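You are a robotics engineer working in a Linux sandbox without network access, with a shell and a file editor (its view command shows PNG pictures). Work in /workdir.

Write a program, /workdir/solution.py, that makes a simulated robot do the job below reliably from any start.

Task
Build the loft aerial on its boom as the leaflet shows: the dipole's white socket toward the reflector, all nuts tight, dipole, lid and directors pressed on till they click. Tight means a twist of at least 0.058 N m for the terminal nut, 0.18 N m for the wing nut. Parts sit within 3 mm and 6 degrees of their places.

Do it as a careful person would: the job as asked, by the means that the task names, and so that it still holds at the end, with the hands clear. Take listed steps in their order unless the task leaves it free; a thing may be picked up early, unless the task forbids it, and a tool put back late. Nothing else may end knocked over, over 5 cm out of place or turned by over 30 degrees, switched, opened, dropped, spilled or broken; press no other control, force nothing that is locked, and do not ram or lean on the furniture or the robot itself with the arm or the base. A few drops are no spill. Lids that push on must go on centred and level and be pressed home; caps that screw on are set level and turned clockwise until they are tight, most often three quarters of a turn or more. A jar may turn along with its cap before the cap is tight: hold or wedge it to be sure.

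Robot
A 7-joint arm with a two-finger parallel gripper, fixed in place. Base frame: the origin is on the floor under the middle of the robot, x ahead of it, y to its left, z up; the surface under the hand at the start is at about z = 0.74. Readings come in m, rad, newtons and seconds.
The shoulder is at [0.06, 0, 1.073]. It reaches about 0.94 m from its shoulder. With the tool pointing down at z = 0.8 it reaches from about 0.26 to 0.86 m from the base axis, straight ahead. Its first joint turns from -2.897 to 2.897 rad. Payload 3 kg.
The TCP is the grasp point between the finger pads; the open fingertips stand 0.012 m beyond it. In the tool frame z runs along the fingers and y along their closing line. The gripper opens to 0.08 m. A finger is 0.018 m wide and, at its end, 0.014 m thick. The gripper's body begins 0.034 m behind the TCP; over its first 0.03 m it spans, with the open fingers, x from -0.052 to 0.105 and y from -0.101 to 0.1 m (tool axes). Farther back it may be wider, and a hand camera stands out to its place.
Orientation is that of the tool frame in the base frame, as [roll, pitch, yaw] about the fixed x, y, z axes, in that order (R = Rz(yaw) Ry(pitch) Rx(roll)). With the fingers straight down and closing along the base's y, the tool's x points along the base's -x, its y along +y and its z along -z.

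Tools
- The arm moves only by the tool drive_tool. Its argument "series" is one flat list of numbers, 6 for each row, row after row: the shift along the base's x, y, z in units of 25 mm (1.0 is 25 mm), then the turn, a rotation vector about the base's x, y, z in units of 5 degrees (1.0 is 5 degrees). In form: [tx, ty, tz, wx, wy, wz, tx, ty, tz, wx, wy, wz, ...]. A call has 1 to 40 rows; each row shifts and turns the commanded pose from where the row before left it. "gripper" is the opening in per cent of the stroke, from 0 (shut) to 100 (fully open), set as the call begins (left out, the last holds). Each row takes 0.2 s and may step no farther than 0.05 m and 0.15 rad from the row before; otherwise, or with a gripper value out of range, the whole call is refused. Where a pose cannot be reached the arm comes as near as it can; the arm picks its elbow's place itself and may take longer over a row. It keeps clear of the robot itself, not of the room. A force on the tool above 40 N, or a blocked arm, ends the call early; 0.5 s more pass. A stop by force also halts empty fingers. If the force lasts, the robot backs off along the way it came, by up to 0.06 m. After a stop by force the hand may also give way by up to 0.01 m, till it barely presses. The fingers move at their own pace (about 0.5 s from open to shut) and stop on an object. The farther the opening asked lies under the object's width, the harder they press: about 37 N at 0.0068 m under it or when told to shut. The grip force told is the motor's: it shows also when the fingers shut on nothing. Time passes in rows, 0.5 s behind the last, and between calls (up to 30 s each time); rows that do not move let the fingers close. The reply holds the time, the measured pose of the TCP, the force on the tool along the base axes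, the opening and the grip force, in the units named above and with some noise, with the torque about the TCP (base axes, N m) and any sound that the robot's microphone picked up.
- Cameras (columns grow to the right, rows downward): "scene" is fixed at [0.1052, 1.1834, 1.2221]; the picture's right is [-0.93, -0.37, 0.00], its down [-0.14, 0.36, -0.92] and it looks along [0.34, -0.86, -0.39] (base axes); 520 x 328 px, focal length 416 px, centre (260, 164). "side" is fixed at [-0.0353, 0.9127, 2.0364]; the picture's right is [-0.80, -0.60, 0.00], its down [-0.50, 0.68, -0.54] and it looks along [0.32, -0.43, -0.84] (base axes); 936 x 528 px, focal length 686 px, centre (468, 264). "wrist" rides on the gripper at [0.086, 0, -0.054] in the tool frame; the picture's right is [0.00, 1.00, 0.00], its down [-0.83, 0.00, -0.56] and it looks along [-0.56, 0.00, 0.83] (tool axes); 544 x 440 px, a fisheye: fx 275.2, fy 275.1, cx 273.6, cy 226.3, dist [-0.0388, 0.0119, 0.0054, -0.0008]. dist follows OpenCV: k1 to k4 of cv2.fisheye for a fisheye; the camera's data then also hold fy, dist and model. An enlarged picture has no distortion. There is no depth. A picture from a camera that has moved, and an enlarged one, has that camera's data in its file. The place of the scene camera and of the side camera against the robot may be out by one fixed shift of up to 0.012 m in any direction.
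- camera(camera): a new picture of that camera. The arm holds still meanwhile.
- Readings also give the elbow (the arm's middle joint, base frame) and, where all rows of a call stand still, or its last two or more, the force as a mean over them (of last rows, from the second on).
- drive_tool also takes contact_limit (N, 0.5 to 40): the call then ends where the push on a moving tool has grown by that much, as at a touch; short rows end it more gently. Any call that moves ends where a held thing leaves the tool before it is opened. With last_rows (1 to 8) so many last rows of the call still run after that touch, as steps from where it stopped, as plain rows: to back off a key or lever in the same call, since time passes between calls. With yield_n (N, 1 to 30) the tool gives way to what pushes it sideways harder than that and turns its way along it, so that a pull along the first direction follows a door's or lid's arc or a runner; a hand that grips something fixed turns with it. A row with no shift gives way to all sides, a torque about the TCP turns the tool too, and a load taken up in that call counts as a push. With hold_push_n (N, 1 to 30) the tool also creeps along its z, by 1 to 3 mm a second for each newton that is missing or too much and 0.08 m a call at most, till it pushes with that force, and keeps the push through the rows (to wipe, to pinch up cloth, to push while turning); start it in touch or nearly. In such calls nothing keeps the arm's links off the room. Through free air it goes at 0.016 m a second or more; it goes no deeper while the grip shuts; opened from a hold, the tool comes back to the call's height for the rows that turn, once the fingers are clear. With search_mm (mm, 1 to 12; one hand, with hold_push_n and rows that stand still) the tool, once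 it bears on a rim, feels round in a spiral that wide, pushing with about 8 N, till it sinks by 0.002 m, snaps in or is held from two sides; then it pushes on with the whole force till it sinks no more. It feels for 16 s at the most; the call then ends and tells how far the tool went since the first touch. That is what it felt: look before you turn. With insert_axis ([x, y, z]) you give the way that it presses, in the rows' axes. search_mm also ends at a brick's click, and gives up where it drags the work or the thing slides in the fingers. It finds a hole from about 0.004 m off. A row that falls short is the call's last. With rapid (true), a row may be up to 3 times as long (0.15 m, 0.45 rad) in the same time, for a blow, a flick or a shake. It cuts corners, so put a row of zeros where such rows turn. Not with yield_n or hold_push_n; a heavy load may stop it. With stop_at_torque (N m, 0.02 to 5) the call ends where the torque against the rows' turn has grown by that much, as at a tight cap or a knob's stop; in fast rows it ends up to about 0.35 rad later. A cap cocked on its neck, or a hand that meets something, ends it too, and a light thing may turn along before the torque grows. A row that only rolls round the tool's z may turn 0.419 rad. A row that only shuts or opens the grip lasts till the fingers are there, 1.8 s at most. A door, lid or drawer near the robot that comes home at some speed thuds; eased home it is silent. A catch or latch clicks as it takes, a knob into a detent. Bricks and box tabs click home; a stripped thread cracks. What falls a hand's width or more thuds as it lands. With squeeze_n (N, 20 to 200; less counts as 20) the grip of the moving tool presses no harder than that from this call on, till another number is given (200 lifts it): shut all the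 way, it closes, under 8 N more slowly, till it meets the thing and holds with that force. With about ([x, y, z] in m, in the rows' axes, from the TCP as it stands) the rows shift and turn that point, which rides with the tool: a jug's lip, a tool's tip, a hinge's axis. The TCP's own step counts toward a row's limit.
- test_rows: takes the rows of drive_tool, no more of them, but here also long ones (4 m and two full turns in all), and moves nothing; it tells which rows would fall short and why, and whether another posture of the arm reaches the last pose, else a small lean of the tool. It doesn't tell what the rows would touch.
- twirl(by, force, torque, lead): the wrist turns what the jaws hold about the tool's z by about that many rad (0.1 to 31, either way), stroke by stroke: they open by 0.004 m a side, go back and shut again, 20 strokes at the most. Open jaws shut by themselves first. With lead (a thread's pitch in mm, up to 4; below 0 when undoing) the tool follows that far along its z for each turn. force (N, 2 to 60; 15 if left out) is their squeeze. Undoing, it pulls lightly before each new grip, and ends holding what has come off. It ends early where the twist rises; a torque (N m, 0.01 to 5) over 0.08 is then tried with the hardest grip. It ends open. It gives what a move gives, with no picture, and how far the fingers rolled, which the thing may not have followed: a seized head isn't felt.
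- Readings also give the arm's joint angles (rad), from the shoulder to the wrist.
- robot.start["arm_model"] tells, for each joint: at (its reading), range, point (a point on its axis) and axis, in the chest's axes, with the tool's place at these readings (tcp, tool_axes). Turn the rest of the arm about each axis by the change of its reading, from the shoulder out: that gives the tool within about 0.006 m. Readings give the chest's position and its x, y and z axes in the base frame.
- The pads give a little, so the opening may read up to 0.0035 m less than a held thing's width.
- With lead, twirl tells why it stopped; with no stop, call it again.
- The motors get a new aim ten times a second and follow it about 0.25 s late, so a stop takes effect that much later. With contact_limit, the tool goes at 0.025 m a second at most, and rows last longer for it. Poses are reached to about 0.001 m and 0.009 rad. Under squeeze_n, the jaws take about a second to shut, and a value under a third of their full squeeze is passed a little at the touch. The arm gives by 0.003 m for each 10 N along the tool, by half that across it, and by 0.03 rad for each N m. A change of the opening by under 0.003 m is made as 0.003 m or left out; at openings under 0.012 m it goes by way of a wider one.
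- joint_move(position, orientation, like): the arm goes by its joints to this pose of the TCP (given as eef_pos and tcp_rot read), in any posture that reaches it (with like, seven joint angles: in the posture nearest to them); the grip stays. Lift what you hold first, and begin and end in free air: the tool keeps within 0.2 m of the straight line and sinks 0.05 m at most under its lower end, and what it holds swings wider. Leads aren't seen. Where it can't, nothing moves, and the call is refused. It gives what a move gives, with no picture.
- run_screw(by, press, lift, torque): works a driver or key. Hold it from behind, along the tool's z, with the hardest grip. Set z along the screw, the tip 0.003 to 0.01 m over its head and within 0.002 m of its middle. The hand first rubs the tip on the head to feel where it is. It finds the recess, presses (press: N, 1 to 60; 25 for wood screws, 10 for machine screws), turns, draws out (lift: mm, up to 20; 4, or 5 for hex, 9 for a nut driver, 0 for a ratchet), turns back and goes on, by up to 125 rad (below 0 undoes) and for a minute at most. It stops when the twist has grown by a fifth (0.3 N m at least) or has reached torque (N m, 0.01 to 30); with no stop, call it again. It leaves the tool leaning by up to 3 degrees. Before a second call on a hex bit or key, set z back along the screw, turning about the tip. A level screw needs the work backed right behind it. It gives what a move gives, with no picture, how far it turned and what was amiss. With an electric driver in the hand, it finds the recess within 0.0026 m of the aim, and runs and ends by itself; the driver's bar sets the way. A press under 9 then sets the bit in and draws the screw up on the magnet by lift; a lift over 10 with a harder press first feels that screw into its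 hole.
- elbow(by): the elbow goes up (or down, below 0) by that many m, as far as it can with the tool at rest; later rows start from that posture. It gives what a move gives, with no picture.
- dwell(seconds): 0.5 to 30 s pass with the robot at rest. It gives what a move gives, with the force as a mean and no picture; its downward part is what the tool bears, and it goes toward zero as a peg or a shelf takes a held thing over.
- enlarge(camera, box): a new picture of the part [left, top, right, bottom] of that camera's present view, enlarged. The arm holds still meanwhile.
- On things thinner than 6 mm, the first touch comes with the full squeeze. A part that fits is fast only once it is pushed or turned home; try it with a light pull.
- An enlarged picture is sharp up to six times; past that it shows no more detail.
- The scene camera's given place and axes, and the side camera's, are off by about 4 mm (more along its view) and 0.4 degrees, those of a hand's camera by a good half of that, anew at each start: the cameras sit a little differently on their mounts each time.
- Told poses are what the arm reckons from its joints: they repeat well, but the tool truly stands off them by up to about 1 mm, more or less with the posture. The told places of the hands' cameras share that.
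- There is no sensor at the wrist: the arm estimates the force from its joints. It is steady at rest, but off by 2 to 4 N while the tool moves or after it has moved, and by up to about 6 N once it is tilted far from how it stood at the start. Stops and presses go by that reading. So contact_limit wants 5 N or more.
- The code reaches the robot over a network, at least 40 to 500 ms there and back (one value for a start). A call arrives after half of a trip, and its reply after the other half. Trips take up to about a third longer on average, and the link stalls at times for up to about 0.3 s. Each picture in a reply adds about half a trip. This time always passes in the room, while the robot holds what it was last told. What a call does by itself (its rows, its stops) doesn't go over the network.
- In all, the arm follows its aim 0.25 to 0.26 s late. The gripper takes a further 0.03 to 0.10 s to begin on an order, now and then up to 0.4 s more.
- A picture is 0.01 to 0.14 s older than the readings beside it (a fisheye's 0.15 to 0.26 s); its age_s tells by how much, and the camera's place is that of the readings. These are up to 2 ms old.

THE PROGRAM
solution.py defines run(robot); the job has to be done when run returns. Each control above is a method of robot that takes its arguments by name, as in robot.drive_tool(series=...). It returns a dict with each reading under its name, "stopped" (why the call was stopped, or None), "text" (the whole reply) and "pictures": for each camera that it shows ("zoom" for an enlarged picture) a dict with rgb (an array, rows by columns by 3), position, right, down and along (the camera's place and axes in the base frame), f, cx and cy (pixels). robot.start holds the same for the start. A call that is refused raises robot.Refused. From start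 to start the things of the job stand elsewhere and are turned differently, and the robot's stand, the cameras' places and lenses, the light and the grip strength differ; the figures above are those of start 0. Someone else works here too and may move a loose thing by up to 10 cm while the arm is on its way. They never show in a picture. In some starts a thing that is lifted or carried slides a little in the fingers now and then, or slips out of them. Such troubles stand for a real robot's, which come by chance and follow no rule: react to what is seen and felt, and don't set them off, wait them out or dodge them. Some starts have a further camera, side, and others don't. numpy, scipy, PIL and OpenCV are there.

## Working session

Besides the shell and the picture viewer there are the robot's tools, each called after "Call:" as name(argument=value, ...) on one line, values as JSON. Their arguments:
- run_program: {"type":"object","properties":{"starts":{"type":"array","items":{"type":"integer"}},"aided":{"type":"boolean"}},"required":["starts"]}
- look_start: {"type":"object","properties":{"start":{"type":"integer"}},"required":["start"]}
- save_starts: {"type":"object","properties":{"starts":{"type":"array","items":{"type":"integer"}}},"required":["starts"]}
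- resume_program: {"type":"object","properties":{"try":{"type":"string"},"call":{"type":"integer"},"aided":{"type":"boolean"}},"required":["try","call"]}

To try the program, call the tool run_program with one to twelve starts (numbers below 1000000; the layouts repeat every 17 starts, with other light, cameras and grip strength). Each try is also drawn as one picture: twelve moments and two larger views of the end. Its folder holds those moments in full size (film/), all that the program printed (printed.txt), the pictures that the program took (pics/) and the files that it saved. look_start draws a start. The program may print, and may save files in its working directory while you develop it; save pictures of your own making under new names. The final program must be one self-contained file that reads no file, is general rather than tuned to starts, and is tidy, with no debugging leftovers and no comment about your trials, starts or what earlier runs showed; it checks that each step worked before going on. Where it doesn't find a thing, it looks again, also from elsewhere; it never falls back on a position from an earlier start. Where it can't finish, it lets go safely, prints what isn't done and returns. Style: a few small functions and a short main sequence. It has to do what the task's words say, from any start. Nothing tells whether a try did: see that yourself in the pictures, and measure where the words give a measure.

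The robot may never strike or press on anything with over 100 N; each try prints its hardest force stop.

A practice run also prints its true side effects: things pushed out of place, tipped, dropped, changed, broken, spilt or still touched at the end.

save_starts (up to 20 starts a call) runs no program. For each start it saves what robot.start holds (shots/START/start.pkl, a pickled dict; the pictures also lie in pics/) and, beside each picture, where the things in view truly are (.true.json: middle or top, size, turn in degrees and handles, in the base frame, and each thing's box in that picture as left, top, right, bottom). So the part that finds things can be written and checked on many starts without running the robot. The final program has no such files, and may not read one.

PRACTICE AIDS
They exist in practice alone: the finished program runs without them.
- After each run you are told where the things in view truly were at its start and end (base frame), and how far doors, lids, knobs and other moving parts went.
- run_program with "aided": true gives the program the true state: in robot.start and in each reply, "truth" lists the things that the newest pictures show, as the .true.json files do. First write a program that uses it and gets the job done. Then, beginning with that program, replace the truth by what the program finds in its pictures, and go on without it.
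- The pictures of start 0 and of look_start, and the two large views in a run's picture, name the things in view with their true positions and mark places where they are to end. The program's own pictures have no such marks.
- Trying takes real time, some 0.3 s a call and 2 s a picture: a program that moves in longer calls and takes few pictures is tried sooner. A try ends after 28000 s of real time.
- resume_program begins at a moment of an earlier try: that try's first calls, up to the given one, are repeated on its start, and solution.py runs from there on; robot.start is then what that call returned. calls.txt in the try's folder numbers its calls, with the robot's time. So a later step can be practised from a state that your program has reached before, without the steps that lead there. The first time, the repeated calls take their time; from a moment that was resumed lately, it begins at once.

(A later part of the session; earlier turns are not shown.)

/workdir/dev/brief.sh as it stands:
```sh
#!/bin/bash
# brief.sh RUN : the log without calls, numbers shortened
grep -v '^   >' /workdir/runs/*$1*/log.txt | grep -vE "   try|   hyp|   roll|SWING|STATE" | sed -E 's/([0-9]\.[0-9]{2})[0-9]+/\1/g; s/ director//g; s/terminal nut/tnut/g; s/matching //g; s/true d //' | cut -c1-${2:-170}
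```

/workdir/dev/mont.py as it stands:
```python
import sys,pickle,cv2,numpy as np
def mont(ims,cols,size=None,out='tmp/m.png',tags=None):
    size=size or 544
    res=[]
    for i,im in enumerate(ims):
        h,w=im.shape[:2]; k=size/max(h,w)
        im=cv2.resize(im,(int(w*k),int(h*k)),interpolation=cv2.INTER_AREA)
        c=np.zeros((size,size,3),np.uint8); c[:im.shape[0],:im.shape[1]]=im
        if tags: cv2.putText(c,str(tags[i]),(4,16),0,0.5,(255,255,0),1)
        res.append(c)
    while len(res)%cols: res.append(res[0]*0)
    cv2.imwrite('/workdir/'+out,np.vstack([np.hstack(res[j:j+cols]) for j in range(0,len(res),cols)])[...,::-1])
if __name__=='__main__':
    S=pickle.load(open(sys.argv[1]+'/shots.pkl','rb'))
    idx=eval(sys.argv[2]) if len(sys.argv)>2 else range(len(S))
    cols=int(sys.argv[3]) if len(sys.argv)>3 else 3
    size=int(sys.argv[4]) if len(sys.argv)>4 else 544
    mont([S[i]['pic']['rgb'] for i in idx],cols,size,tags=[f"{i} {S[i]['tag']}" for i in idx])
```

Call:
run_program(starts=[241,242,243,244,245,246,247,248,249,250,251,252], aided=true)

```text
start 241: the program ran to its end; ended at 2105 s after 960 calls; force stops 1, the hardest at 40 N; side effects: none; picture: runs/037_start241/film.png
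truly, at the start (base frame, m): matching board middle [0.37, 0.529, 0.747], turned 139.0 degrees; reflector screen middle [0.081, 0.827, 0.785], turned -63.0 degrees; long director middle [0.624, 0.08, 0.75], turned -135.0 degrees; long director middle [0.722, 0.407, 0.75], turned -5.0 degrees; medium director middle [0.454, 0.193, 0.75], turned -41.0 degrees; medium director middle [0.709, 0.246, 0.75], turned -141.0 degrees; short director middle [0.264, 0.304, 0.75], turned -83.0 degrees; short director middle [0.494, 0.408, 0.75], turned -108.0 degrees; short director middle [0.597, -0.012, 0.75], turned -147.0 degrees; folded dipole middle [0.079, 0.606, 0.758], turned -61.0 degrees; terminal nut middle [0.127, 0.458, 0.747], turned -92.0 degrees; terminal nut middle [0.531, 0.053, 0.747], turned 140.0 degrees; junction lid middle [0.214, 0.403, 0.755], turned 146.0 degrees; wing nut middle [0.35, 0.63, 0.747], turned -87.0 degrees
truly, at the end (base frame, m): matching board middle [0.236, 0.499, 0.843], turned 135.0 degrees; reflector screen middle [0.171, 0.564, 0.825], turned -45.0 degrees; long director middle [0.279, 0.456, 0.823], turned 134.0 degrees; long director middle [0.315, 0.421, 0.824], turned 135.0 degrees; medium director middle [0.35, 0.385, 0.823], turned -45.0 degrees; medium director middle [0.385, 0.35, 0.823], turned -43.0 degrees; short director middle [0.491, 0.244, 0.823], turned 134.0 degrees; short director middle [0.456, 0.279, 0.823], turned -45.0 degrees; short director middle [0.421, 0.315, 0.823], turned 135.0 degrees; folded dipole middle [0.232, 0.503, 0.826], turned -45.0 degrees; terminal nut middle [0.223, 0.485, 0.847], turned -80.0 degrees; terminal nut middle [0.25, 0.512, 0.847], turned -178.0 degrees; junction lid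 middle [0.237, 0.499, 0.847], turned 135.0 degrees; wing nut middle [0.18, 0.555, 0.832], turned 79.0 degrees; aerial leaflet middle [0.528, 0.653, 0.873], turned -48.0 degrees
Starting again: the matching board is not where it was.
The aerial is built.

start 242: the program ran to its end; ended at 2199 s after 989 calls; force stops 0; side effects: none; picture: runs/037_start242/film.png
truly, at the start (base frame, m): matching board middle [0.407, 0.51, 0.747], turned -69.0 degrees; reflector screen middle [-0.04, 0.802, 0.785], turned 144.0 degrees; long director middle [0.596, 0.267, 0.754], turned 69.0 degrees; long director middle [0.471, 0.132, 0.75], turned -135.0 degrees; medium director middle [0.315, 0.267, 0.75], turned 37.0 degrees; medium director middle [0.567, 0.174, 0.75], turned 50.0 degrees; short director middle [0.43, 0.328, 0.754], turned 77.0 degrees; short director middle [0.677, 0.495, 0.75], turned -153.0 degrees; short director middle [0.351, 0.544, 0.75], turned 132.0 degrees; folded dipole middle [0.267, 0.691, 0.758], turned -125.0 degrees; terminal nut middle [0.202, 0.382, 0.747], turned -176.0 degrees; terminal nut middle [0.25, 0.527, 0.747], turned 94.0 degrees; junction lid middle [0.282, 0.411, 0.755], turned -154.0 degrees; wing nut middle [0.021, 0.587, 0.747], turned -161.0 degrees
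truly, at the end (base frame, m): matching board middle [0.202, 0.605, 0.843], turned -45.0 degrees; reflector screen middle [0.134, 0.671, 0.825], turned -45.0 degrees; long director middle [0.244, 0.562, 0.823], turned 135.0 degrees; long director middle [0.279, 0.527, 0.823], turned 135.0 degrees; medium director middle [0.314, 0.492, 0.823], turned -45.0 degrees; medium director middle [0.35, 0.456, 0.823], turned -46.0 degrees; short director middle [0.385, 0.421, 0.823], turned -45.0 degrees; short director middle [0.456, 0.35, 0.823], turned -45.0 degrees; short director middle [0.421, 0.386, 0.823], turned 135.0 degrees; folded dipole middle [0.196, 0.61, 0.826], turned -45.0 degrees; terminal nut middle [0.215, 0.618, 0.847], turned -104.0 degrees; terminal nut middle [0.188, 0.591, 0.847], turned -52.0 degrees; junction lid middle [0.201, 0.605, 0.847], turned 135.0 degrees; wing nut middle [0.145, 0.661, 0.832], turned 83.0 degrees
Starting again: a move fell short (stopped in row 4: the held thing left the tool).
Starting again: a move fell short (stopped in row 11: the held thing left the tool).
The aerial is built.

start 243: the program ran to its end; ended at 1897 s after 794 calls; force stops 0; side effects: none; picture: runs/037_start243/film.png
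truly, at the start (base frame, m): matching board middle [0.331, 0.56, 0.747], turned -15.0 degrees; reflector screen middle [-0.025, 0.671, 0.785], turned 47.0 degrees; long director middle [0.571, 0.115, 0.75], turned 55.0 degrees; long director middle [0.746, 0.324, 0.75], turned 178.0 degrees; medium director middle [0.485, 0.066, 0.754], turned 51.0 degrees; medium director middle [0.621, 0.247, 0.754], turned 29.0 degrees; short director middle [0.468, 0.24, 0.75], turned -44.0 degrees; short director middle [0.622, 0.413, 0.75], turned -26.0 degrees; short director middle [0.367, 0.304, 0.75], turned -74.0 degrees; folded dipole middle [0.174, 0.778, 0.758], turned -61.0 degrees; terminal nut middle [0.258, 0.338, 0.747], turned 103.0 degrees; terminal nut middle [0.372, 0.463, 0.747], turned -131.0 degrees; junction lid middle [0.315, 0.424, 0.755], turned -125.0 degrees; wing nut middle [0.109, 0.539, 0.747], turned 69.0 degrees
truly, at the end (base frame, m): matching board middle [0.238, 0.57, 0.843], turned 135.0 degrees; reflector screen middle [0.171, 0.635, 0.825], turned -45.0 degrees; long director middle [0.279, 0.527, 0.823], turned -45.0 degrees; long director middle [0.315, 0.491, 0.823], turned -45.0 degrees; medium director middle [0.385, 0.421, 0.823], turned 134.0 degrees; medium director middle [0.35, 0.456, 0.823], turned -45.0 degrees; short director middle [0.421, 0.385, 0.823], turned -45.0 degrees; short director middle [0.491, 0.315, 0.824], turned 135.0 degrees; short director middle [0.456, 0.35, 0.823], turned -45.0 degrees; folded dipole middle [0.232, 0.574, 0.826], turned -45.0 degrees; terminal nut middle [0.25, 0.583, 0.847], turned 129.0 degrees; terminal nut middle [0.223, 0.556, 0.847], turned 129.0 degrees; junction lid middle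 [0.237, 0.569, 0.847], turned -45.0 degrees; wing nut middle [0.18, 0.626, 0.832], turned -79.0 degrees; aerial leaflet middle [0.506, 0.674, 0.873], turned -45.0 degrees
The aerial is built.

start 244: the program ran to its end; ended at 2262 s after 878 calls; force stops 0; side effects: none; picture: runs/037_start244/film.png
truly, at the start (base frame, m): matching board middle [0.415, 0.031, 0.747], turned -98.0 degrees; reflector screen middle [0.648, 0.53, 0.785], turned -98.0 degrees; long director middle [0.649, 0.047, 0.75], turned 31.0 degrees; long director middle [0.628, -0.316, 0.75], turned 1.0 degrees; medium director middle [0.399, -0.368, 0.75], turned 178.0 degrees; medium director middle [0.516, -0.321, 0.75], turned -3.0 degrees; short director middle [0.459, -0.331, 0.754], turned -2.0 degrees; short director middle [0.783, -0.221, 0.75], turned -124.0 degrees; short director middle [0.407, -0.175, 0.75], turned 176.0 degrees; folded dipole middle [0.644, 0.267, 0.758], turned 27.0 degrees; terminal nut middle [0.48, -0.125, 0.747], turned 120.0 degrees; terminal nut middle [0.651, -0.127, 0.747], turned -93.0 degrees; junction lid middle [0.429, 0.13, 0.755], turned 138.0 degrees; wing nut middle [0.474, 0.382, 0.747], turned 58.0 degrees
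truly, at the end (base frame, m): matching board middle [0.571, 0.186, 0.843], turned -90.0 degrees; reflector screen middle [0.57, 0.279, 0.825], turned -90.0 degrees; long director middle [0.57, 0.125, 0.823], turned 90.0 degrees; long director middle [0.57, 0.075, 0.823], turned 90.0 degrees; medium director middle [0.57, -0.025, 0.823], turned 89.0 degrees; medium director middle [0.57, 0.025, 0.823], turned 90.0 degrees; short director middle [0.57, -0.075, 0.823], turned 89.0 degrees; short director middle [0.57, -0.175, 0.823], turned -90.0 degrees; short director middle [0.57, -0.125, 0.823], turned 89.0 degrees; folded dipole middle [0.57, 0.192, 0.826], turned -90.0 degrees; terminal nut middle [0.589, 0.185, 0.847], turned 81.0 degrees; terminal nut middle [0.551, 0.185, 0.847], turned 152.0 degrees; junction lid middle [0.57, 0.185, 0.847], turned 90.0 degrees; wing nut middle [0.57, 0.265, 0.832], turned -128.0 degrees
Starting again: there is no clear way for the hand.
Starting again: there is no clear way for the hand.
The aerial is built.

start 245: the program ran to its end; ended at 2010 s after 888 calls; force stops 0; side effects: none; picture: runs/037_start245/film.png
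truly, at the start (base frame, m): matching board middle [0.442, 0.209, 0.747], turned -156.0 degrees; reflector screen middle [0.271, 0.706, 0.785], turned -21.0 degrees; long director middle [0.556, 0.015, 0.75], turned -140.0 degrees; long director middle [0.664, 0.224, 0.75], turned -131.0 degrees; medium director middle [0.593, -0.105, 0.75], turned 41.0 degrees; medium director middle [0.755, 0.004, 0.75], turned 33.0 degrees; short director middle [0.71, -0.053, 0.75], turned -144.0 degrees; short director middle [0.813, 0.035, 0.75], turned 46.0 degrees; short director middle [0.541, 0.174, 0.75], turned -39.0 degrees; folded dipole middle [0.268, 0.481, 0.758], turned 130.0 degrees; terminal nut middle [0.821, 0.157, 0.747], turned 109.0 degrees; terminal nut middle [0.581, 0.316, 0.747], turned -81.0 degrees; junction lid middle [0.463, 0.325, 0.755], turned -85.0 degrees; wing nut middle [0.449, 0.041, 0.747], turned 159.0 degrees; capacitor carton middle [-0.051, 0.673, 0.755], turned -42.0 degrees; splitter middle [0.001, 0.72, 0.75], turned -47.0 degrees
truly, at the end (base frame, m): matching board middle [0.378, 0.357, 0.843], turned -46.0 degrees; reflector screen middle [0.311, 0.424, 0.825], turned -45.0 degrees; long director middle [0.421, 0.315, 0.823], turned -45.0 degrees; long director middle [0.456, 0.279, 0.823], turned -45.0 degrees; medium director middle [0.527, 0.209, 0.823], turned 135.0 degrees; medium director middle [0.491, 0.244, 0.823], turned 135.0 degrees; short director middle [0.597, 0.138, 0.823], turned -45.0 degrees; short director middle [0.633, 0.103, 0.823], turned 135.0 degrees; short director middle [0.562, 0.173, 0.823], turned -45.0 degrees; folded dipole middle [0.373, 0.362, 0.826], turned -45.0 degrees; terminal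 nut middle [0.392, 0.371, 0.847], turned 118.0 degrees; terminal nut middle [0.365, 0.344, 0.847], turned -105.0 degrees; junction lid middle [0.378, 0.357, 0.847], turned 135.0 degrees; wing nut middle [0.322, 0.414, 0.832], turned -100.0 degrees; aerial leaflet middle [0.711, 0.422, 0.873], turned -45.0 degrees
The aerial is built.

start 246: the program ran to its end; ended at 5520 s after 2062 calls; force stops 0; side effects: none; picture: runs/037_start246/film.png
truly, at the start (base frame, m): matching board middle [0.323, 0.602, 0.747], turned 74.0 degrees; reflector screen middle [-0.023, 0.831, 0.785], turned 154.0 degrees; long director middle [0.614, 0.141, 0.75], turned 165.0 degrees; long director middle [0.824, 0.354, 0.75], turned 115.0 degrees; medium director middle [0.456, 0.088, 0.75], turned 54.0 degrees; medium director middle [0.256, 0.446, 0.75], turned 9.0 degrees; short director middle [0.514, 0.221, 0.75], turned 139.0 degrees; short director middle [0.554, 0.384, 0.75], turned 151.0 degrees; short director middle [0.36, 0.283, 0.75], turned -155.0 degrees; folded dipole middle [0.051, 0.724, 0.758], turned 141.0 degrees; terminal nut middle [0.084, 0.506, 0.747], turned -14.0 degrees; terminal nut middle [0.488, 0.264, 0.747], turned 113.0 degrees; junction lid middle [0.214, 0.713, 0.755], turned 43.0 degrees; wing nut middle [0.093, 0.583, 0.747], turned -84.0 degrees
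truly, at the end (base frame, m): matching board middle [0.237, 0.569, 0.843], turned 135.0 degrees; reflector screen middle [0.171, 0.635, 0.825], turned -45.0 degrees; long director middle [0.314, 0.492, 0.823], turned 135.0 degrees; long director middle [0.279, 0.527, 0.823], turned 135.0 degrees; medium director middle [0.456, 0.088, 0.75], turned 54.0 degrees; medium director middle [0.427, 0.474, 0.777], turned -60.0 degrees; short director middle [0.514, 0.221, 0.75], turned 139.0 degrees; short director middle [0.554, 0.384, 0.75], turned 151.0 degrees; short director middle [0.36, 0.283, 0.75], turned -155.0 degrees; folded dipole middle [0.232, 0.574, 0.826], turned -45.0 degrees; terminal nut middle [0.223, 0.556, 0.847], turned -4.0 degrees; terminal nut middle [0.25, 0.583, 0.847], turned 18.0 degrees; junction lid middle [0.237, 0.569, 0.847], turned -45.0 degrees; wing nut middle [0.18, 0.626, 0.832], turned 69.0 degrees; aerial leaflet middle [0.55, 0.681, 0.873], turned -39.0 degrees
Starting again: the wing nut has shifted in the fingers.
Starting again: a move fell short (out of reach).
Starting again: a move fell short (out of reach).
Starting again: a move fell short (stopped in row 25: the held thing left the tool).
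Starting again: a move fell short (stopped in row 14: the held thing left the tool).
Starting again: the yellow director was not found.
Starting again: the yellow director was not found.
Starting again: the yellow director was not found.
Starting again: the yellow director is not where it was.
Starting again: the yellow director is not where it was.
Starting again: the yellow director was not found.
Starting again: the yellow director was not found.
Starting again: the yellow director was not found.
Starting again: the yellow director was not found.
Starting again: the yellow director was not found.
Starting again: the yellow director was not found.
Starting again: the yellow director was not found.
Starting again: the yellow director was not found.
Starting again: the yellow director was not found.
Starting again: the yellow director was not found.
Starting again: the yellow director was not found.
Starting again: the yellow director was not found.
Starting again: the yellow director was not found.
Stopped: the yellow director could not be mounted. Not mounted: yellow director, yellow director, blue director, blue director, blue director.

start 247: the program ran to its end; ended at 2282 s after 931 calls; force stops 1, the hardest at 40 N; side effects: none; picture: runs/037_start247/film.png
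truly, at the start (base frame, m): matching board middle [0.592, 0.094, 0.747], turned -68.0 degrees; reflector screen middle [0.474, 0.564, 0.785], turned -90.0 degrees; long director middle [0.516, -0.318, 0.75], turned -151.0 degrees; long director middle [0.657, -0.25, 0.75], turned -9.0 degrees; medium director middle [0.407, -0.268, 0.754], turned 6.0 degrees; medium director middle [0.592, -0.117, 0.75], turned -86.0 degrees; short director middle [0.59, -0.012, 0.75], turned 150.0 degrees; short director middle [0.608, -0.224, 0.754], turned 1.0 degrees; short director middle [0.409, -0.102, 0.75], turned -29.0 degrees; folded dipole middle [0.582, 0.383, 0.758], turned -161.0 degrees; terminal nut middle [0.442, 0.3, 0.747], turned 23.0 degrees; terminal nut middle [0.337, -0.079, 0.747], turned 84.0 degrees; junction lid middle [0.451, 0.097, 0.755], turned -108.0 degrees; wing nut middle [0.349, 0.25, 0.747], turned -9.0 degrees
truly, at the end (base frame, m): matching board middle [0.521, 0.235, 0.843], turned -90.0 degrees; reflector screen middle [0.52, 0.329, 0.825], turned -90.0 degrees; long director middle [0.52, 0.125, 0.823], turned -90.0 degrees; long director middle [0.52, 0.175, 0.823], turned -90.0 degrees; medium director middle [0.52, 0.075, 0.823], turned 89.0 degrees; medium director middle [0.52, 0.025, 0.823], turned 89.0 degrees; short director middle [0.52, -0.125, 0.823], turned -90.0 degrees; short director middle [0.52, -0.075, 0.823], turned -90.0 degrees; short director middle [0.52, -0.025, 0.823], turned -90.0 degrees; folded dipole middle [0.52, 0.242, 0.826], turned -90.0 degrees; terminal nut middle [0.539, 0.235, 0.847], turned 140.0 degrees; terminal nut middle [0.501, 0.235, 0.847], turned 153.0 degrees; junction lid middle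 [0.52, 0.235, 0.847], turned 90.0 degrees; wing nut middle [0.52, 0.315, 0.832], turned -137.0 degrees; aerial leaflet middle [0.784, 0.082, 0.873], turned -91.0 degrees
Starting again: the terminal nut did not come up with the hand.
Starting again: the terminal nut touched down early.
Starting again: there is no clear way for the hand.
Starting again: there is no clear way for the hand.
Starting again: a move fell short (stopped in row 22: the held thing left the tool).
The aerial is built.

start 248: the program ran to its end; ended at 864 s after 455 calls; force stops 0; side effects: none; picture: runs/037_start248/film.png
truly, at the start (base frame, m): matching board middle [0.398, 0.57, 0.747], turned -17.0 degrees; reflector screen middle [-0.06, 0.82, 0.785], turned 115.0 degrees; long director middle [0.505, 0.169, 0.754], turned 25.0 degrees; long director middle [0.753, 0.383, 0.75], turned 149.0 degrees; medium director middle [0.452, 0.026, 0.75], turned -123.0 degrees; medium director middle [0.499, 0.282, 0.754], turned 46.0 degrees; short director middle [0.45, 0.464, 0.75], turned -40.0 degrees; short director middle [0.592, 0.265, 0.754], turned 43.0 degrees; short director middle [0.278, 0.253, 0.75], turned 102.0 degrees; folded dipole middle [0.052, 0.691, 0.758], turned 122.0 degrees; terminal nut middle [0.332, 0.145, 0.747], turned 129.0 degrees; terminal nut middle [0.291, 0.39, 0.747], turned 115.0 degrees; junction lid middle [0.266, 0.604, 0.755], turned 129.0 degrees; wing nut middle [0.248, 0.438, 0.747], turned 111.0 degrees
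truly, at the end (base frame, m): matching board middle [0.398, 0.57, 0.747], turned -17.0 degrees; reflector screen middle [0.099, 0.636, 0.825], turned -45.0 degrees; long director middle [0.505, 0.169, 0.754], turned 25.0 degrees; long director middle [0.753, 0.383, 0.75], turned 149.0 degrees; medium director middle [0.452, 0.026, 0.75], turned -123.0 degrees; medium director middle [0.499, 0.282, 0.754], turned 46.0 degrees; short director middle [-0.112, 0.633, 0.754], turned -160.0 degrees; short director middle [0.592, 0.265, 0.754], turned 43.0 degrees; short director middle [0.663, 0.136, 0.75], turned 122.0 degrees; folded dipole middle [-0.031, 0.745, 0.758], turned -177.0 degrees; terminal nut middle [0.436, 0.164, 0.749], turned 60.0 degrees; terminal nut middle [0.622, 0.348, 0.747], turned 155.0 degrees; junction lid middle [0.535, 0.404, 0.755], turned 148.0 degrees; wing nut middle [0.305, 0.415, 0.747], turned 78.0 degrees; aerial leaflet middle [0.51, 0.684, 0.873], turned -43.0 degrees
Starting again: the grip on the wing nut missed.
Starting again: the hand cannot get at the wing nut.
Starting again: the hand cannot get at the wing nut.
Starting again: the hand cannot get at the wing nut.
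Starting again: a move fell short (out of reach).
Starting again: the hand cannot get at the wing nut.
Starting again: a move fell short (out of reach).
Starting again: the hand cannot get at the wing nut.
Starting again: the hand cannot get at the wing nut.
Starting again: the hand cannot get at the wing nut.
Starting again: the hand cannot get at the wing nut.
Starting again: the hand cannot get at the wing nut.
Starting again: the hand cannot get at the wing nut.
Starting again: the hand cannot get at the wing nut.
Starting again: the hand cannot get at the wing nut.
Starting again: the hand cannot get at the wing nut.
Starting again: the hand cannot get at the wing nut.
Starting again: the hand cannot get at the wing nut.
Starting again: the hand cannot get at the wing nut.
Stopped: the wing nut could not be mounted. Not mounted: wing nut, dipole, matching board, terminal nut, terminal nut, lid, red director, red director, yellow director, yellow director, blue director, blue director, blue director.

start 249: the program ran to its end; ended at 2135 s after 961 calls; force stops 0; side effects: none; picture: runs/037_start249/film.png
truly, at the start (base frame, m): matching board middle [0.382, -0.485, 0.747], turned 139.0 degrees; reflector screen middle [0.361, 0.279, 0.785], turned -134.0 degrees; long director middle [0.477, -0.572, 0.754], turned 4.0 degrees; long director middle [0.662, -0.618, 0.75], turned -93.0 degrees; medium director middle [0.302, -0.52, 0.754], turned -5.0 degrees; medium director middle [0.531, -0.506, 0.75], turned 180.0 degrees; short director middle [0.387, -0.625, 0.75], turned -140.0 degrees; short director middle [0.363, -0.303, 0.75], turned -66.0 degrees; short director middle [0.647, -0.4, 0.75], turned 118.0 degrees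; folded dipole middle [0.495, -0.089, 0.758], turned 164.0 degrees; terminal nut middle [0.515, -0.259, 0.747], turned 132.0 degrees; terminal nut middle [0.402, -0.409, 0.747], turned -128.0 degrees; junction lid middle [0.605, -0.256, 0.755], turned -10.0 degrees; wing nut middle [0.335, 0.013, 0.747], turned -111.0 degrees; aerial leaflet middle [0.77, -0.106, 0.873], turned -96.0 degrees
truly, at the end (base frame, m): matching board middle [0.47, -0.065, 0.843], turned 90.0 degrees; reflector screen middle [0.47, 0.028, 0.825], turned -90.0 degrees; long director middle [0.47, -0.125, 0.823], turned -90.0 degrees; long director middle [0.47, -0.175, 0.823], turned 90.0 degrees; medium director middle [0.47, -0.225, 0.823], turned 90.0 degrees; medium director middle [0.47, -0.275, 0.823], turned -90.0 degrees; short director middle [0.47, -0.325, 0.823], turned -90.0 degrees; short director middle [0.47, -0.375, 0.823], turned -90.0 degrees; short director middle [0.47, -0.425, 0.823], turned -90.0 degrees; folded dipole middle [0.47, -0.058, 0.826], turned -90.0 degrees; terminal nut middle [0.489, -0.065, 0.847], turned -159.0 degrees; terminal nut middle [0.451, -0.065, 0.847], turned 29.0 degrees; junction lid middle [0.47, -0.065, 0.847], turned 90.0 degrees; wing nut middle [0.47, 0.015, 0.832], turned 32.0 degrees
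Starting again: the wing nut is not where it was.
Starting again: the reflector has shifted in the fingers.
Starting again: the terminal nut is not where it was.
The aerial is built.

start 250: the program ran to its end; ended at 2161 s after 859 calls; force stops 0; side effects: none; picture: runs/037_start250/film.png
truly, at the start (base frame, m): matching board middle [0.463, 0.367, 0.747], turned -83.0 degrees; reflector screen middle [0.132, 0.756, 0.785], turned 149.0 degrees; long director middle [0.559, -0.089, 0.75], turned -136.0 degrees; long director middle [0.787, 0.226, 0.75], turned -13.0 degrees; medium director middle [0.593, 0.105, 0.75], turned -135.0 degrees; medium director middle [0.655, 0.117, 0.754], turned 51.0 degrees; short director middle [0.589, 0.322, 0.75], turned -82.0 degrees; short director middle [0.714, 0.137, 0.75], turned -140.0 degrees; short director middle [0.5, 0.08, 0.754], turned 36.0 degrees; folded dipole middle [0.165, 0.598, 0.758], turned -44.0 degrees; terminal nut middle [0.466, 0.039, 0.747], turned 59.0 degrees; terminal nut middle [0.393, 0.204, 0.747], turned -77.0 degrees; junction lid middle [0.182, 0.337, 0.755], turned 20.0 degrees; wing nut middle [0.319, 0.386, 0.747], turned -31.0 degrees; aerial leaflet middle [0.575, 0.614, 0.873], turned -40.0 degrees
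truly, at the end (base frame, m): matching board middle [0.307, 0.429, 0.843], turned -45.0 degrees; reflector screen middle [0.241, 0.494, 0.825], turned -45.0 degrees; long director middle [0.35, 0.385, 0.823], turned -45.0 degrees; long director middle [0.385, 0.35, 0.823], turned -45.0 degrees; medium director middle [0.456, 0.279, 0.823], turned -45.0 degrees; medium director middle [0.421, 0.315, 0.823], turned -45.0 degrees; short director middle [0.562, 0.173, 0.823], turned -45.0 degrees; short director middle [0.527, 0.209, 0.823], turned -45.0 degrees; short director middle [0.491, 0.244, 0.823], turned 135.0 degrees; folded dipole middle [0.303, 0.433, 0.826], turned -45.0 degrees; terminal nut middle [0.294, 0.414, 0.847], turned 77.0 degrees; terminal nut middle [0.321, 0.441, 0.847], turned -64.0 degrees; junction lid middle [0.308, 0.428, 0.847], turned 135.0 degrees; wing nut middle [0.251, 0.484, 0.832], turned -80.0 degrees
The aerial is built.

start 251: the program ran to its end; ended at 2475 s after 1160 calls; force stops 0; side effects: none; picture: runs/037_start251/film.png
truly, at the start (base frame, m): matching board middle [0.64, 0.139, 0.747], turned -116.0 degrees; reflector screen middle [0.721, 0.631, 0.785], turned 112.0 degrees; long director middle [0.656, 0.012, 0.75], turned 34.0 degrees; long director middle [0.891, -0.323, 0.75], turned 162.0 degrees; medium director middle [0.553, -0.255, 0.75], turned -176.0 degrees; medium director middle [0.786, -0.307, 0.75], turned -157.0 degrees; short director middle [0.605, -0.19, 0.754], turned 0.0 degrees; short director middle [0.781, 0.118, 0.75], turned -158.0 degrees; short director middle [0.721, -0.12, 0.75], turned -106.0 degrees; folded dipole middle [0.714, 0.447, 0.758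], turned 81.0 degrees; terminal nut middle [0.818, 0.244, 0.747], turned -174.0 degrees; terminal nut middle [0.674, -0.233, 0.747], turned -171.0 degrees; junction lid middle [0.611, 0.252, 0.755], turned 147.0 degrees; wing nut middle [0.536, 0.28, 0.747], turned -10.0 degrees
truly, at the end (base frame, m): matching board middle [0.721, 0.285, 0.843], turned 90.0 degrees; reflector screen middle [0.72, 0.38, 0.825], turned -89.0 degrees; long director middle [0.641, 0.341, 0.776], turned -99.0 degrees; long director middle [0.624, -0.31, 0.754], turned 142.0 degrees; medium director middle [0.553, -0.255, 0.75], turned -176.0 degrees; medium director middle [0.786, -0.307, 0.75], turned -157.0 degrees; short director middle [0.605, -0.19, 0.754], turned 0.0 degrees; short director middle [0.745, -0.189, 0.75], turned -98.0 degrees; short director middle [0.704, -0.129, 0.75], turned -85.0 degrees; folded dipole middle [0.72, 0.292, 0.826], turned -90.0 degrees; terminal nut middle [0.701, 0.285, 0.847], turned -107.0 degrees; terminal nut middle [0.739, 0.285, 0.847], turned -106.0 degrees; junction lid middle [0.72, 0.285, 0.847], turned -90.0 degrees; wing nut middle [0.72, 0.365, 0.832], turned -133.0 degrees
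Starting again: a move fell short (stopped in row 15: the held thing left the tool).
Starting again: the red director is not where it was.
Starting again: the red director is not where it was.
Starting again: the red director is not where it was.
Starting again: the red director is not where it was.
Starting again: the red director was not found.
Starting again: the red director is not where it was.
Starting again: the red director was not found.
Starting again: the wing nut has shifted in the fingers.
Starting again: the red director is not where it was.
Starting again: the red director was not found.
Starting again: the red director is not where it was.
Starting again: the red director is not where it was.
Starting again: the red director is not where it was.
Starting again: the red director is not where it was.
Starting again: the red director is not where it was.
Starting again: the red director is not where it was.
Starting again: the red director is not where it was.
Starting again: the red director is not where it was.
Starting again: the red director is not where it was.
Starting again: the red director is not where it was.
Starting again: the red director is not where it was.
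Starting again: the red director is not where it was.
Starting again: the red director is not where it was.
Starting again: the red director is not where it was.
Starting again: the red director is not where it was.
Starting again: the red director is not where it was.
Starting again: the red director is not where it was.
Stopped: the red director could not be mounted. Not mounted: red director, red director, yellow director, yellow director, blue director, blue director, blue director.

start 252: the program ran to its end; ended at 1532 s after 642 calls; force stops 0; side effects: none; picture: runs/037_start252/film.png
truly, at the start (base frame, m): matching board middle [0.236, 0.313, 0.747], turned 111.0 degrees; reflector screen middle [0.097, 0.819, 0.785], turned 140.0 degrees; long director middle [0.541, 0.189, 0.75], turned -170.0 degrees; long director middle [0.737, 0.386, 0.75], turned -82.0 degrees; medium director middle [0.478, 0.088, 0.75], turned 55.0 degrees; medium director middle [0.517, 0.356, 0.75], turned 40.0 degrees; short director middle [0.381, 0.29, 0.75], turned -145.0 degrees; short director middle [0.632, 0.238, 0.75], turned -130.0 degrees; short director middle [0.631, 0.435, 0.75], turned -50.0 degrees; folded dipole middle [0.39, 0.605, 0.758], turned 52.0 degrees; terminal nut middle [0.312, 0.359, 0.747], turned -59.0 degrees; terminal nut middle [0.368, 0.227, 0.747], turned -41.0 degrees; junction lid middle [0.188, 0.438, 0.755], turned -132.0 degrees; wing nut middle [0.296, 0.469, 0.747], turned 89.0 degrees
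truly, at the end (base frame, m): matching board middle [0.237, 0.568, 0.843], turned -45.0 degrees; reflector screen middle [0.171, 0.635, 0.825], turned -45.0 degrees; long director middle [0.541, 0.189, 0.75], turned -170.0 degrees; long director middle [0.737, 0.386, 0.75], turned -82.0 degrees; medium director middle [0.478, 0.088, 0.75], turned 55.0 degrees; medium director middle [0.647, 0.304, 0.754], turned -100.0 degrees; short director middle [0.604, 0.065, 0.75], turned -165.0 degrees; short director middle [0.632, 0.238, 0.75], turned -130.0 degrees; short director middle [0.631, 0.435, 0.75], turned -50.0 degrees; folded dipole middle [0.232, 0.574, 0.826], turned -45.0 degrees; terminal nut middle [0.383, 0.424, 0.747], turned -51.0 degrees; terminal nut middle [0.368, 0.227, 0.747], turned -41.0 degrees; junction lid middle [0.188, 0.438, 0.755], turned -132.0 degrees; wing nut middle [0.18, 0.626, 0.832], turned 57.0 degrees; aerial leaflet middle [0.543, 0.724, 0.873], turned -41.0 degrees
Starting again: the terminal nut is not where it was.
Starting again: the hand cannot get at the terminal nut.
Starting again: the hand cannot get at the terminal nut.
Starting again: the hand cannot get at the terminal nut.
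Starting again: the hand cannot get at the terminal nut.
Starting again: the hand cannot get at the terminal nut.
Starting again: the hand cannot get at the terminal nut.
Starting again: the hand cannot get at the terminal nut.
Starting again: the hand cannot get at the terminal nut.
Starting again: the hand cannot get at the terminal nut.
Starting again: the hand cannot get at the terminal nut.
Starting again: the hand cannot get at the terminal nut.
Starting again: the hand cannot get at the terminal nut.
Starting again: the matching board has left the fingers.
Starting again: the hand cannot get at the terminal nut.
Starting again: the hand cannot get at the terminal nut.
Starting again: the hand cannot get at the terminal nut.
Starting again: the hand cannot get at the terminal nut.
Starting again: the hand cannot get at the terminal nut.
Starting again: the hand cannot get at the terminal nut.
Starting again: the hand cannot get at the terminal nut.
Starting again: the hand cannot get at the terminal nut.
Starting again: the hand cannot get at the terminal nut.
Starting again: the hand cannot get at the terminal nut.
Starting again: the hand cannot get at the terminal nut.
Starting again: the hand cannot get at the terminal nut.
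Starting again: the hand cannot get at the terminal nut.
Starting again: the hand cannot get at the terminal nut.
Starting again: the hand cannot get at the terminal nut.
Starting again: the hand cannot get at the terminal nut.
Starting again: the hand cannot get at the terminal nut.
Starting again: the hand cannot get at the terminal nut.
Starting again: the hand cannot get at the terminal nut.
Starting again: the hand cannot get at the terminal nut.
Stopped: the terminal nut could not be mounted. Not mounted: terminal nut, terminal nut, lid, red director, red director, yellow director, yellow director, blue director, blue director, blue director.
```

```bash
cd /workdir && cat dev/state.py; cat dev/tools.py | head -60; dev/brief.sh 037_start248 220 | tail -n +18 | head -60
```

```text
exec(open('/workdir/dev/tools.py').read())
class FakeArm:
    pass
def state(run,k):
    S=pickle.load(open(glob.glob(f'/workdir/runs/{run}*/state_s{k}.pkl')[0],'rb'))
    kin=Kinematics.__new__(Kinematics); kin.__dict__.update(S['kin'])
    b=Bench(S['boom']); b.leaflet=S['leaflet']
    for p,(T,m) in zip(b.parts,S['parts']): p.pose,p.mounted=T,m
    return kin,b,S
def plot(b,extra=(),k=700):
    im=np.full((int(0.75*k),int(1.4*k),3),255,'u1')
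    P=lambda p:(np.c_[p[:,0]+0.5,0.5-p[:,1]]*k)
    for (s,T),c in [(t,(60,60,60)) for t in b.things()[:1]]+[(t,(200,200,200)) for t in b.things()[1:2]]+[(t,(30,30,220)) for t in b.things()[2:]]+[(t,(220,30,30)) for t in extra]:
        for so in s.solids: cv2.polylines(im,[cv2.convexHull(P(apply(inv(b.table)@T,so)).astype('i4'))],True,c)
    r=P(apply(inv(b.table),[(0.06,0,0)]))[0].astype(int)
    for R in (0.8,0.9): cv2.circle(im,tuple(r.tolist()),int(R*k),(0,160,0))
    return im
import sys,pickle,glob,json,time
sys.path.insert(0,'/workdir/dev')
from mont import mont
for _f in sorted(glob.glob('/workdir/src/[a-y]_*.py')): exec(compile(open(_f).read(),_f,'exec'))
np.set_printoptions(precision=4,suppress=True,linewidth=160)
def toolpose(p,r):
    T=shift(*p); T[:3,:3]=Rotation.from_euler('xyz',r).as_matrix(); return T
def load(run):
    S=pickle.load(open(f'/workdir/runs/{run}/shots.pkl','rb'))
    V=[]
    for s in S:
        v=View(s['pic'],toolpose(s['pos'],s['rot']),s.get('w',0.08)); v.tag=s['tag']; v.truth=s.get('truth'); V.append(v)
    return V
def mkview(s):
    T=s['told']
    v=View(dict(rgb=cv2.imdecode(s['rgb'],1),f=s['f'],cx=s['centre'][0]+.5,cy=s['centre'][1]+.5,position=T[:3,3],right=T[:3,0],down=T[:3,1],along=T[:3,2]),s['tool'],s['opening'],s.get('tc'))
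    v.camera=s['camera']; v.tag=s['tag']; return v
class Lazy:
    def __init__(s,raw): s.raw=raw; s.c={}
    def __len__(s): return len(s.raw)
    def __getitem__(s,i):
        if isinstance(i,slice): return [s[k] for k in range(*i.indices(len(s)))]
        if i not in s.c: s.c[i]=mkview(s.raw[i])
        return s.c[i]
def undump(run):
    D=pickle.load(open(glob.glob(f'/workdir/runs/{run}*/dump.pkl')[0] if not run.startswith('/') else run+'/dump.pkl','rb'))
    D['views']=Lazy(D['views']); return D
def truth(n):
    d={}
    for f in glob.glob(f'/workdir/shots/{n%17}/pics/*.true.json'):
        for x in json.load(open(f))['things']: d[(x['name'],tuple(x['centre']))]=x
    return list(d.values())
def draw(view,items,k=1,gamma=0.75):
    im=cv2.resize((255*(view.rgb/255.)**gamma).astype('u1'),None,fx=k,fy=k,interpolation=cv2.INTER_CUBIC)
    for shape,T,bl in items:
        idx=outline(view,shape,T,bl,5000)
        for p in (view.project(apply(T,shape.points[idx]))+0.5)*k-0.5:
            cv2.circle(im,(int(p[0]*16),int(p[1]*16)),9,(255,0,255),-1,cv2.LINE_AA,4)
    return im
def data(n):
    D=undump(f'01[0-2]_start{n}'); D['boom'],C=pickle.load(open(f'/workdir/tmp/cal{n}.pkl','rb'))
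    tc=np.median([mkview(s).middle_colour for s in D['views'].raw[D['n0']:D['n0']+6]],0)
    for s in D['views'].raw: s['camera']=s['told']@C; s['tc']=tc
    return D

KIND={'long director':LONG,'medium director':MEDIUM,'short director':SHORT,'matching board':BOARD,'terminal nut':TERMINAL_NUT,'wing nut':WING_NUT,'junction lid':LID,'folded dipole':DIPOLE,'reflector screen':REFLECTOR,'aerial leaflet':SHEET}
def err(kind,T,x):
    d=(apply(T,kind.middle)-x['centre'])*1000
    tilt=np.degrees(np.arccos(np.clip(T[2,2],-1,1)))
    return d,tilt
LOGGED=[]
def log(*a): LOGGED.append(a)
def check(*a): return ''
found lid 0.91 0.99 1.0 [[1.0, -1.1, 0.4] tilt 0 yaw 129.0 vs 128.4]
survey 12 missing ['reflector', 'dipole', 'tnut']
found tnut 0.72 0.99 0.84 [[4.0, -3.7, 0.5] tilt 90 yaw 129.0 vs 150.1]
found dipole 0.81 0.73 0.82 [[1.4, -4.5, 0.4] tilt 0 yaw 122.0 vs 122.2]
survey 13 missing ['reflector']
found reflector 0.55 0.99 0.88 [[2.8, -0.6, 0.4] tilt 0 yaw 115.0 vs 114.5]
survey 14 missing []
==== STEP 0 reflector t 81.1
locate 15 wing nut as wing nut True q 0.89 sight 0.99 edges 0.97 moved 1.75 up 0.0  [[2.3, -0.8, 0.3] tilt 90 yaw 111.0 vs 110.7]
PREP wing nut hold 4 twist 13.81 margin 0.00 lean -18.0 -18.0 to [0.45, 0.09] tilt [90.0, 90.0]
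gripped 0.0 30.3 [-0.06, 0.81, 0.12]
TROUBLE the grip on the wing nut missed
found wing nut 0.82 0.73 1.0 [[2.6, -1.0, 0.3] tilt 90 yaw 78.0 vs 74.0]
survey 17 missing []
locate 18 wing nut as wing nut True q 0.89 sight 0.99 edges 0.95 moved 1.14 up 0.0  [[1.5, -0.6, 0.3] tilt 90 yaw 78.0 vs 75.1]
locate 19 tnut as tnut True q 0.91 sight 0.99 edges 0.95 moved 2.52 up 0.0  [[0.0, -0.8, 0.5] tilt 90 yaw 115.0 vs 115.6]
PREP tnut hold 6 twist 19.29 margin 0.00 lean -18.0 -18.0 to [0.55, 0.15] tilt [90.0, 90.0]
gripped 12.7 14.0 [-0.03, -0.46, -0.07]
down [0.33, -0.53, 0.72]
locate 21 tnut as tnut True q 0.91 sight 0.99 edges 0.87 moved 2.57 up 0.0  [[0.8, -1.9, 0.5] tilt 90 yaw 155.0 vs 154.9]
locate 22 wing nut as wing nut True q 0.89 sight 0.99 edges 0.95 moved 1.04 up 0.0  [[2.3, 0.1, 0.3] tilt 90 yaw 78.0 vs 77.7]
locate 23 blue as blue True q 0.73 sight 0.99 edges 0.87 moved 1.09 up 0.0  [[2.3, -1.6, 0.3] tilt 90 yaw -40.0 vs -40.9]
PREP blue hold 2 twist 0 margin 0.00 lean 34.0 -52.0 to [-0.16, -0.15] tilt [90.0, 0.0]
standoff 24 0.97 [-0.68, -0.22, 0.0] 0.38 [[1.7, -1.8, 0.3] tilt 90 yaw -40.0 vs -40.5]
gripped 23.1 23.8 [0.18, 0.18, 0.32]
down [-0.04, -0.03, 0.88]
locate 25 blue as blue True q 0.92 sight 0.99 edges 0.92 moved 4.42 up 1.0  [[2.3, -1.0, 0.7] tilt 0 yaw -160.0 vs 20.2]
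locate 26 wing nut as wing nut True q 0.89 sight 0.99 edges 0.98 moved 1.42 up 0.0  [[1.4, -1.0, 0.3] tilt 90 yaw 78.0 vs 77.8]
TROUBLE the hand cannot get at the wing nut
found wing nut 0.78 0.99 0.85 [[2.6, -1.7, 0.3] tilt 90 yaw 78.0 vs 79.8]
survey 27 missing []
locate 28 dipole as dipole True q 0.9 sight 0.98 edges 0.78 moved 0.68 up 1.0  [[2.9, -1.4, 0.4] tilt 0 yaw 122.0 vs 122.1]
PREP dipole hold 0 twist 0.0 margin 0.00 lean -18.0 -18.0 to [0.13, -0.10] tilt [0.0, 0.0]
standoff 29 0.74 [-1.62, -0.06, 0.0] 0.28 [[1.3, -1.5, 0.4] tilt 0 yaw 122.0 vs 121.9]
gripped 69.8 69.6 [-0.84, -0.41, -0.57]
down [0.17, 0.43, 0.62]
locate 30 dipole as dipole True q 0.94 sight 0.99 edges 0.88 moved 2.29 up 1.0  [[2.1, -1.4, 0.4] tilt 0 yaw 62.0 vs 61.2]
locate 31 tnut as tnut True q 0.92 sight 0.99 edges 0.87 moved 3.39 up 0.0  [[1.6, -1.4, 0.5] tilt 90 yaw 129.0 vs 128.2]
PREP tnut hold 6 twist 0 margin 0.00 lean 34.0 -48.0 to [0.55, -0.09] tilt [90.0, 0.0]
standoff 32 0.99 [0.94, -0.09, 0.0] 0.03 [[2.5, -1.5, 0.5] tilt 90 yaw 129.0 vs 128.3]
gripped 12.7 14.0 [-0.40, -0.49, -0.68]
down [-0.15, -0.23, 0.60]
locate 33 tnut as tnut True q 0.92 sight 0.99 edges 1.0 moved 1.55 up 1.0  [[1.5, -1.0, 0.5] tilt 0 yaw 60.0 vs 15.1]
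locate 34 lid as lid True q 0.95 sight 0.99 edges 1.0 moved 1.35 up 1.0  [[0.8, -1.6, 0.4] tilt 0 yaw 129.0 vs 128.5]
PREP lid hold 0 twist 0.0 margin 0.00 lean 0.0 0.0 to [0.37, 0.14] tilt [0.0, 0.0]
standoff 35 0.99 [0.85, -0.27, 0.0] 0.00 [[1.6, -1.9, 0.4] tilt 0 yaw 129.0 vs 128.5]
gripped 47.5 47.6 [-0.11, -0.04, 0.07]
down [0.70, -0.16, -0.02]
locate 36 lid as lid True q 0.95 sight 0.99 edges 1.0 moved 3.09 up 1.0  [[1.7, -2.3, 0.4] tilt 0 yaw 128.0 vs 128.3]
locate 37 reflector as reflector True q 0.84 sight 0.99 edges 0.78 moved 0.32 up 1.0  [[2.7, -0.9, 0.4] tilt 0 yaw 115.0 vs 114.4]
MOUNT reflector hold 0 margin 0.00 q7 0.76
standoff 38 0.82 [-0.49, -0.34, 0.0] 0.06 [[2.2, -1.3, 0.4] tilt 0 yaw 115.0 vs 114.5]
gripped 1.8 2.0 [-0.23, 0.38, 0.22]
in hand 39 reflector 0.88 [-1.36, -0.28, -1.12] [0.37, -0.24, 0.22] [[1.3, 0.1, 2.0] tilt 0 yaw -45.0 vs -45.4] 
seat 0.96 [-0.59, 0.49, -0.54]
   where [0.14, 0.30, 15.18]
   where [0.04, 0.24, 12.00]
   where [-2.24, -0.19, 1.54]
   where [-2.31, -0.22, 1.55]
seated 40 reflector 0.75 [-0.72, 0.61, 0.26] [-0.88, -0.42, 0.45] [[3.3, -1.8, 0.4] tilt 0 yaw -45.0 vs -45.1]
```

```bash
cd /workdir && dev/brief.sh 037_start252 220 | grep -n -A28 "STEP 3" | head -70
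```

```text
134:==== STEP 3 board t 968.5
135-locate 66 tnut as tnut True q 0.90 sight 0.99 edges 0.88 moved 0.63 up 0.0  [[-0.6, -0.2, 0.4] tilt 90 yaw -51.0 vs -50.3]
136-TROUBLE the hand cannot get at the tnut
137-found tnut 0.81 0.99 0.82 [[-0.0, -0.8, 0.4] tilt 90 yaw -51.0 vs -47.9]
138-survey 67 missing []
139-locate 68 tnut as wing nut False q -0.98 sight 0.41 edges 0.0 moved 38.93 up 1.0  [[230.5, -230.3, -82.7] tilt 0 yaw 57.0 vs 135.0]
140-found tnut 0.82 0.99 0.80 [[0.0, -1.2, 0.4] tilt 90 yaw -51.0 vs -47.7]
141-survey 69 missing []
142-locate 70 tnut as tnut True q 0.92 sight 0.99 edges 0.89 moved 1.18 up 0.0  [[-0.6, -0.2, 0.4] tilt 90 yaw -51.0 vs -50.4]
143-TROUBLE the hand cannot get at the tnut
144-found tnut 0.82 0.99 0.82 [[-0.8, -0.5, 0.4] tilt 90 yaw -51.0 vs -48.5]
145-survey 71 missing []
146-locate 72 tnut as tnut True q 0.89 sight 0.99 edges 0.88 moved 0.12 up 0.0  [[-0.6, -0.5, 0.4] tilt 90 yaw -51.0 vs -50.3]
147-TROUBLE the hand cannot get at the tnut
148-found tnut 0.82 0.99 0.82 [[-0.6, -0.9, 0.4] tilt 90 yaw -51.0 vs -51.0]
149-survey 73 missing []
150-locate 74 tnut as tnut True q 0.90 sight 0.99 edges 0.87 moved 0.50 up 0.0  [[-0.8, -0.4, 0.4] tilt 90 yaw -51.0 vs -50.3]
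151-TROUBLE the hand cannot get at the tnut
152-found tnut 0.82 0.99 0.88 [[-0.5, -0.5, 0.4] tilt 90 yaw -51.0 vs -51.9]
153-survey 75 missing []
154-locate 76 board as board True q 0.93 sight 0.99 edges 1.0 moved 1.75 up 1.0  [[0.6, -0.5, 0.2] tilt 0 yaw 111.0 vs 111.2]
155-MOUNT board hold 0 margin 0.00 q7 -2.62
156-standoff 77 1.0 [-1.36, -1.56, 0.0] 0.11 [[-0.8, -2.1, 0.2] tilt 0 yaw 111.0 vs 111.3]
157-gripped 13.1 14.0 [-0.19, 0.29, 0.50]
158-TROUBLE the board has left the fingers
159-found board 0.90 0.99 1.0 [[-0.2, -1.6, 0.2] tilt 0 yaw 111.0 vs 110.6]
160-survey 78 missing []
161-locate 79 board as board True q 0.92 sight 0.99 edges 0.90 moved 0.71 up 1.0  [[0.2, -1.0, 0.2] tilt 0 yaw 111.0 vs 110.6]
162-MOUNT board hold 0 margin 0.00 q7 -2.62
```

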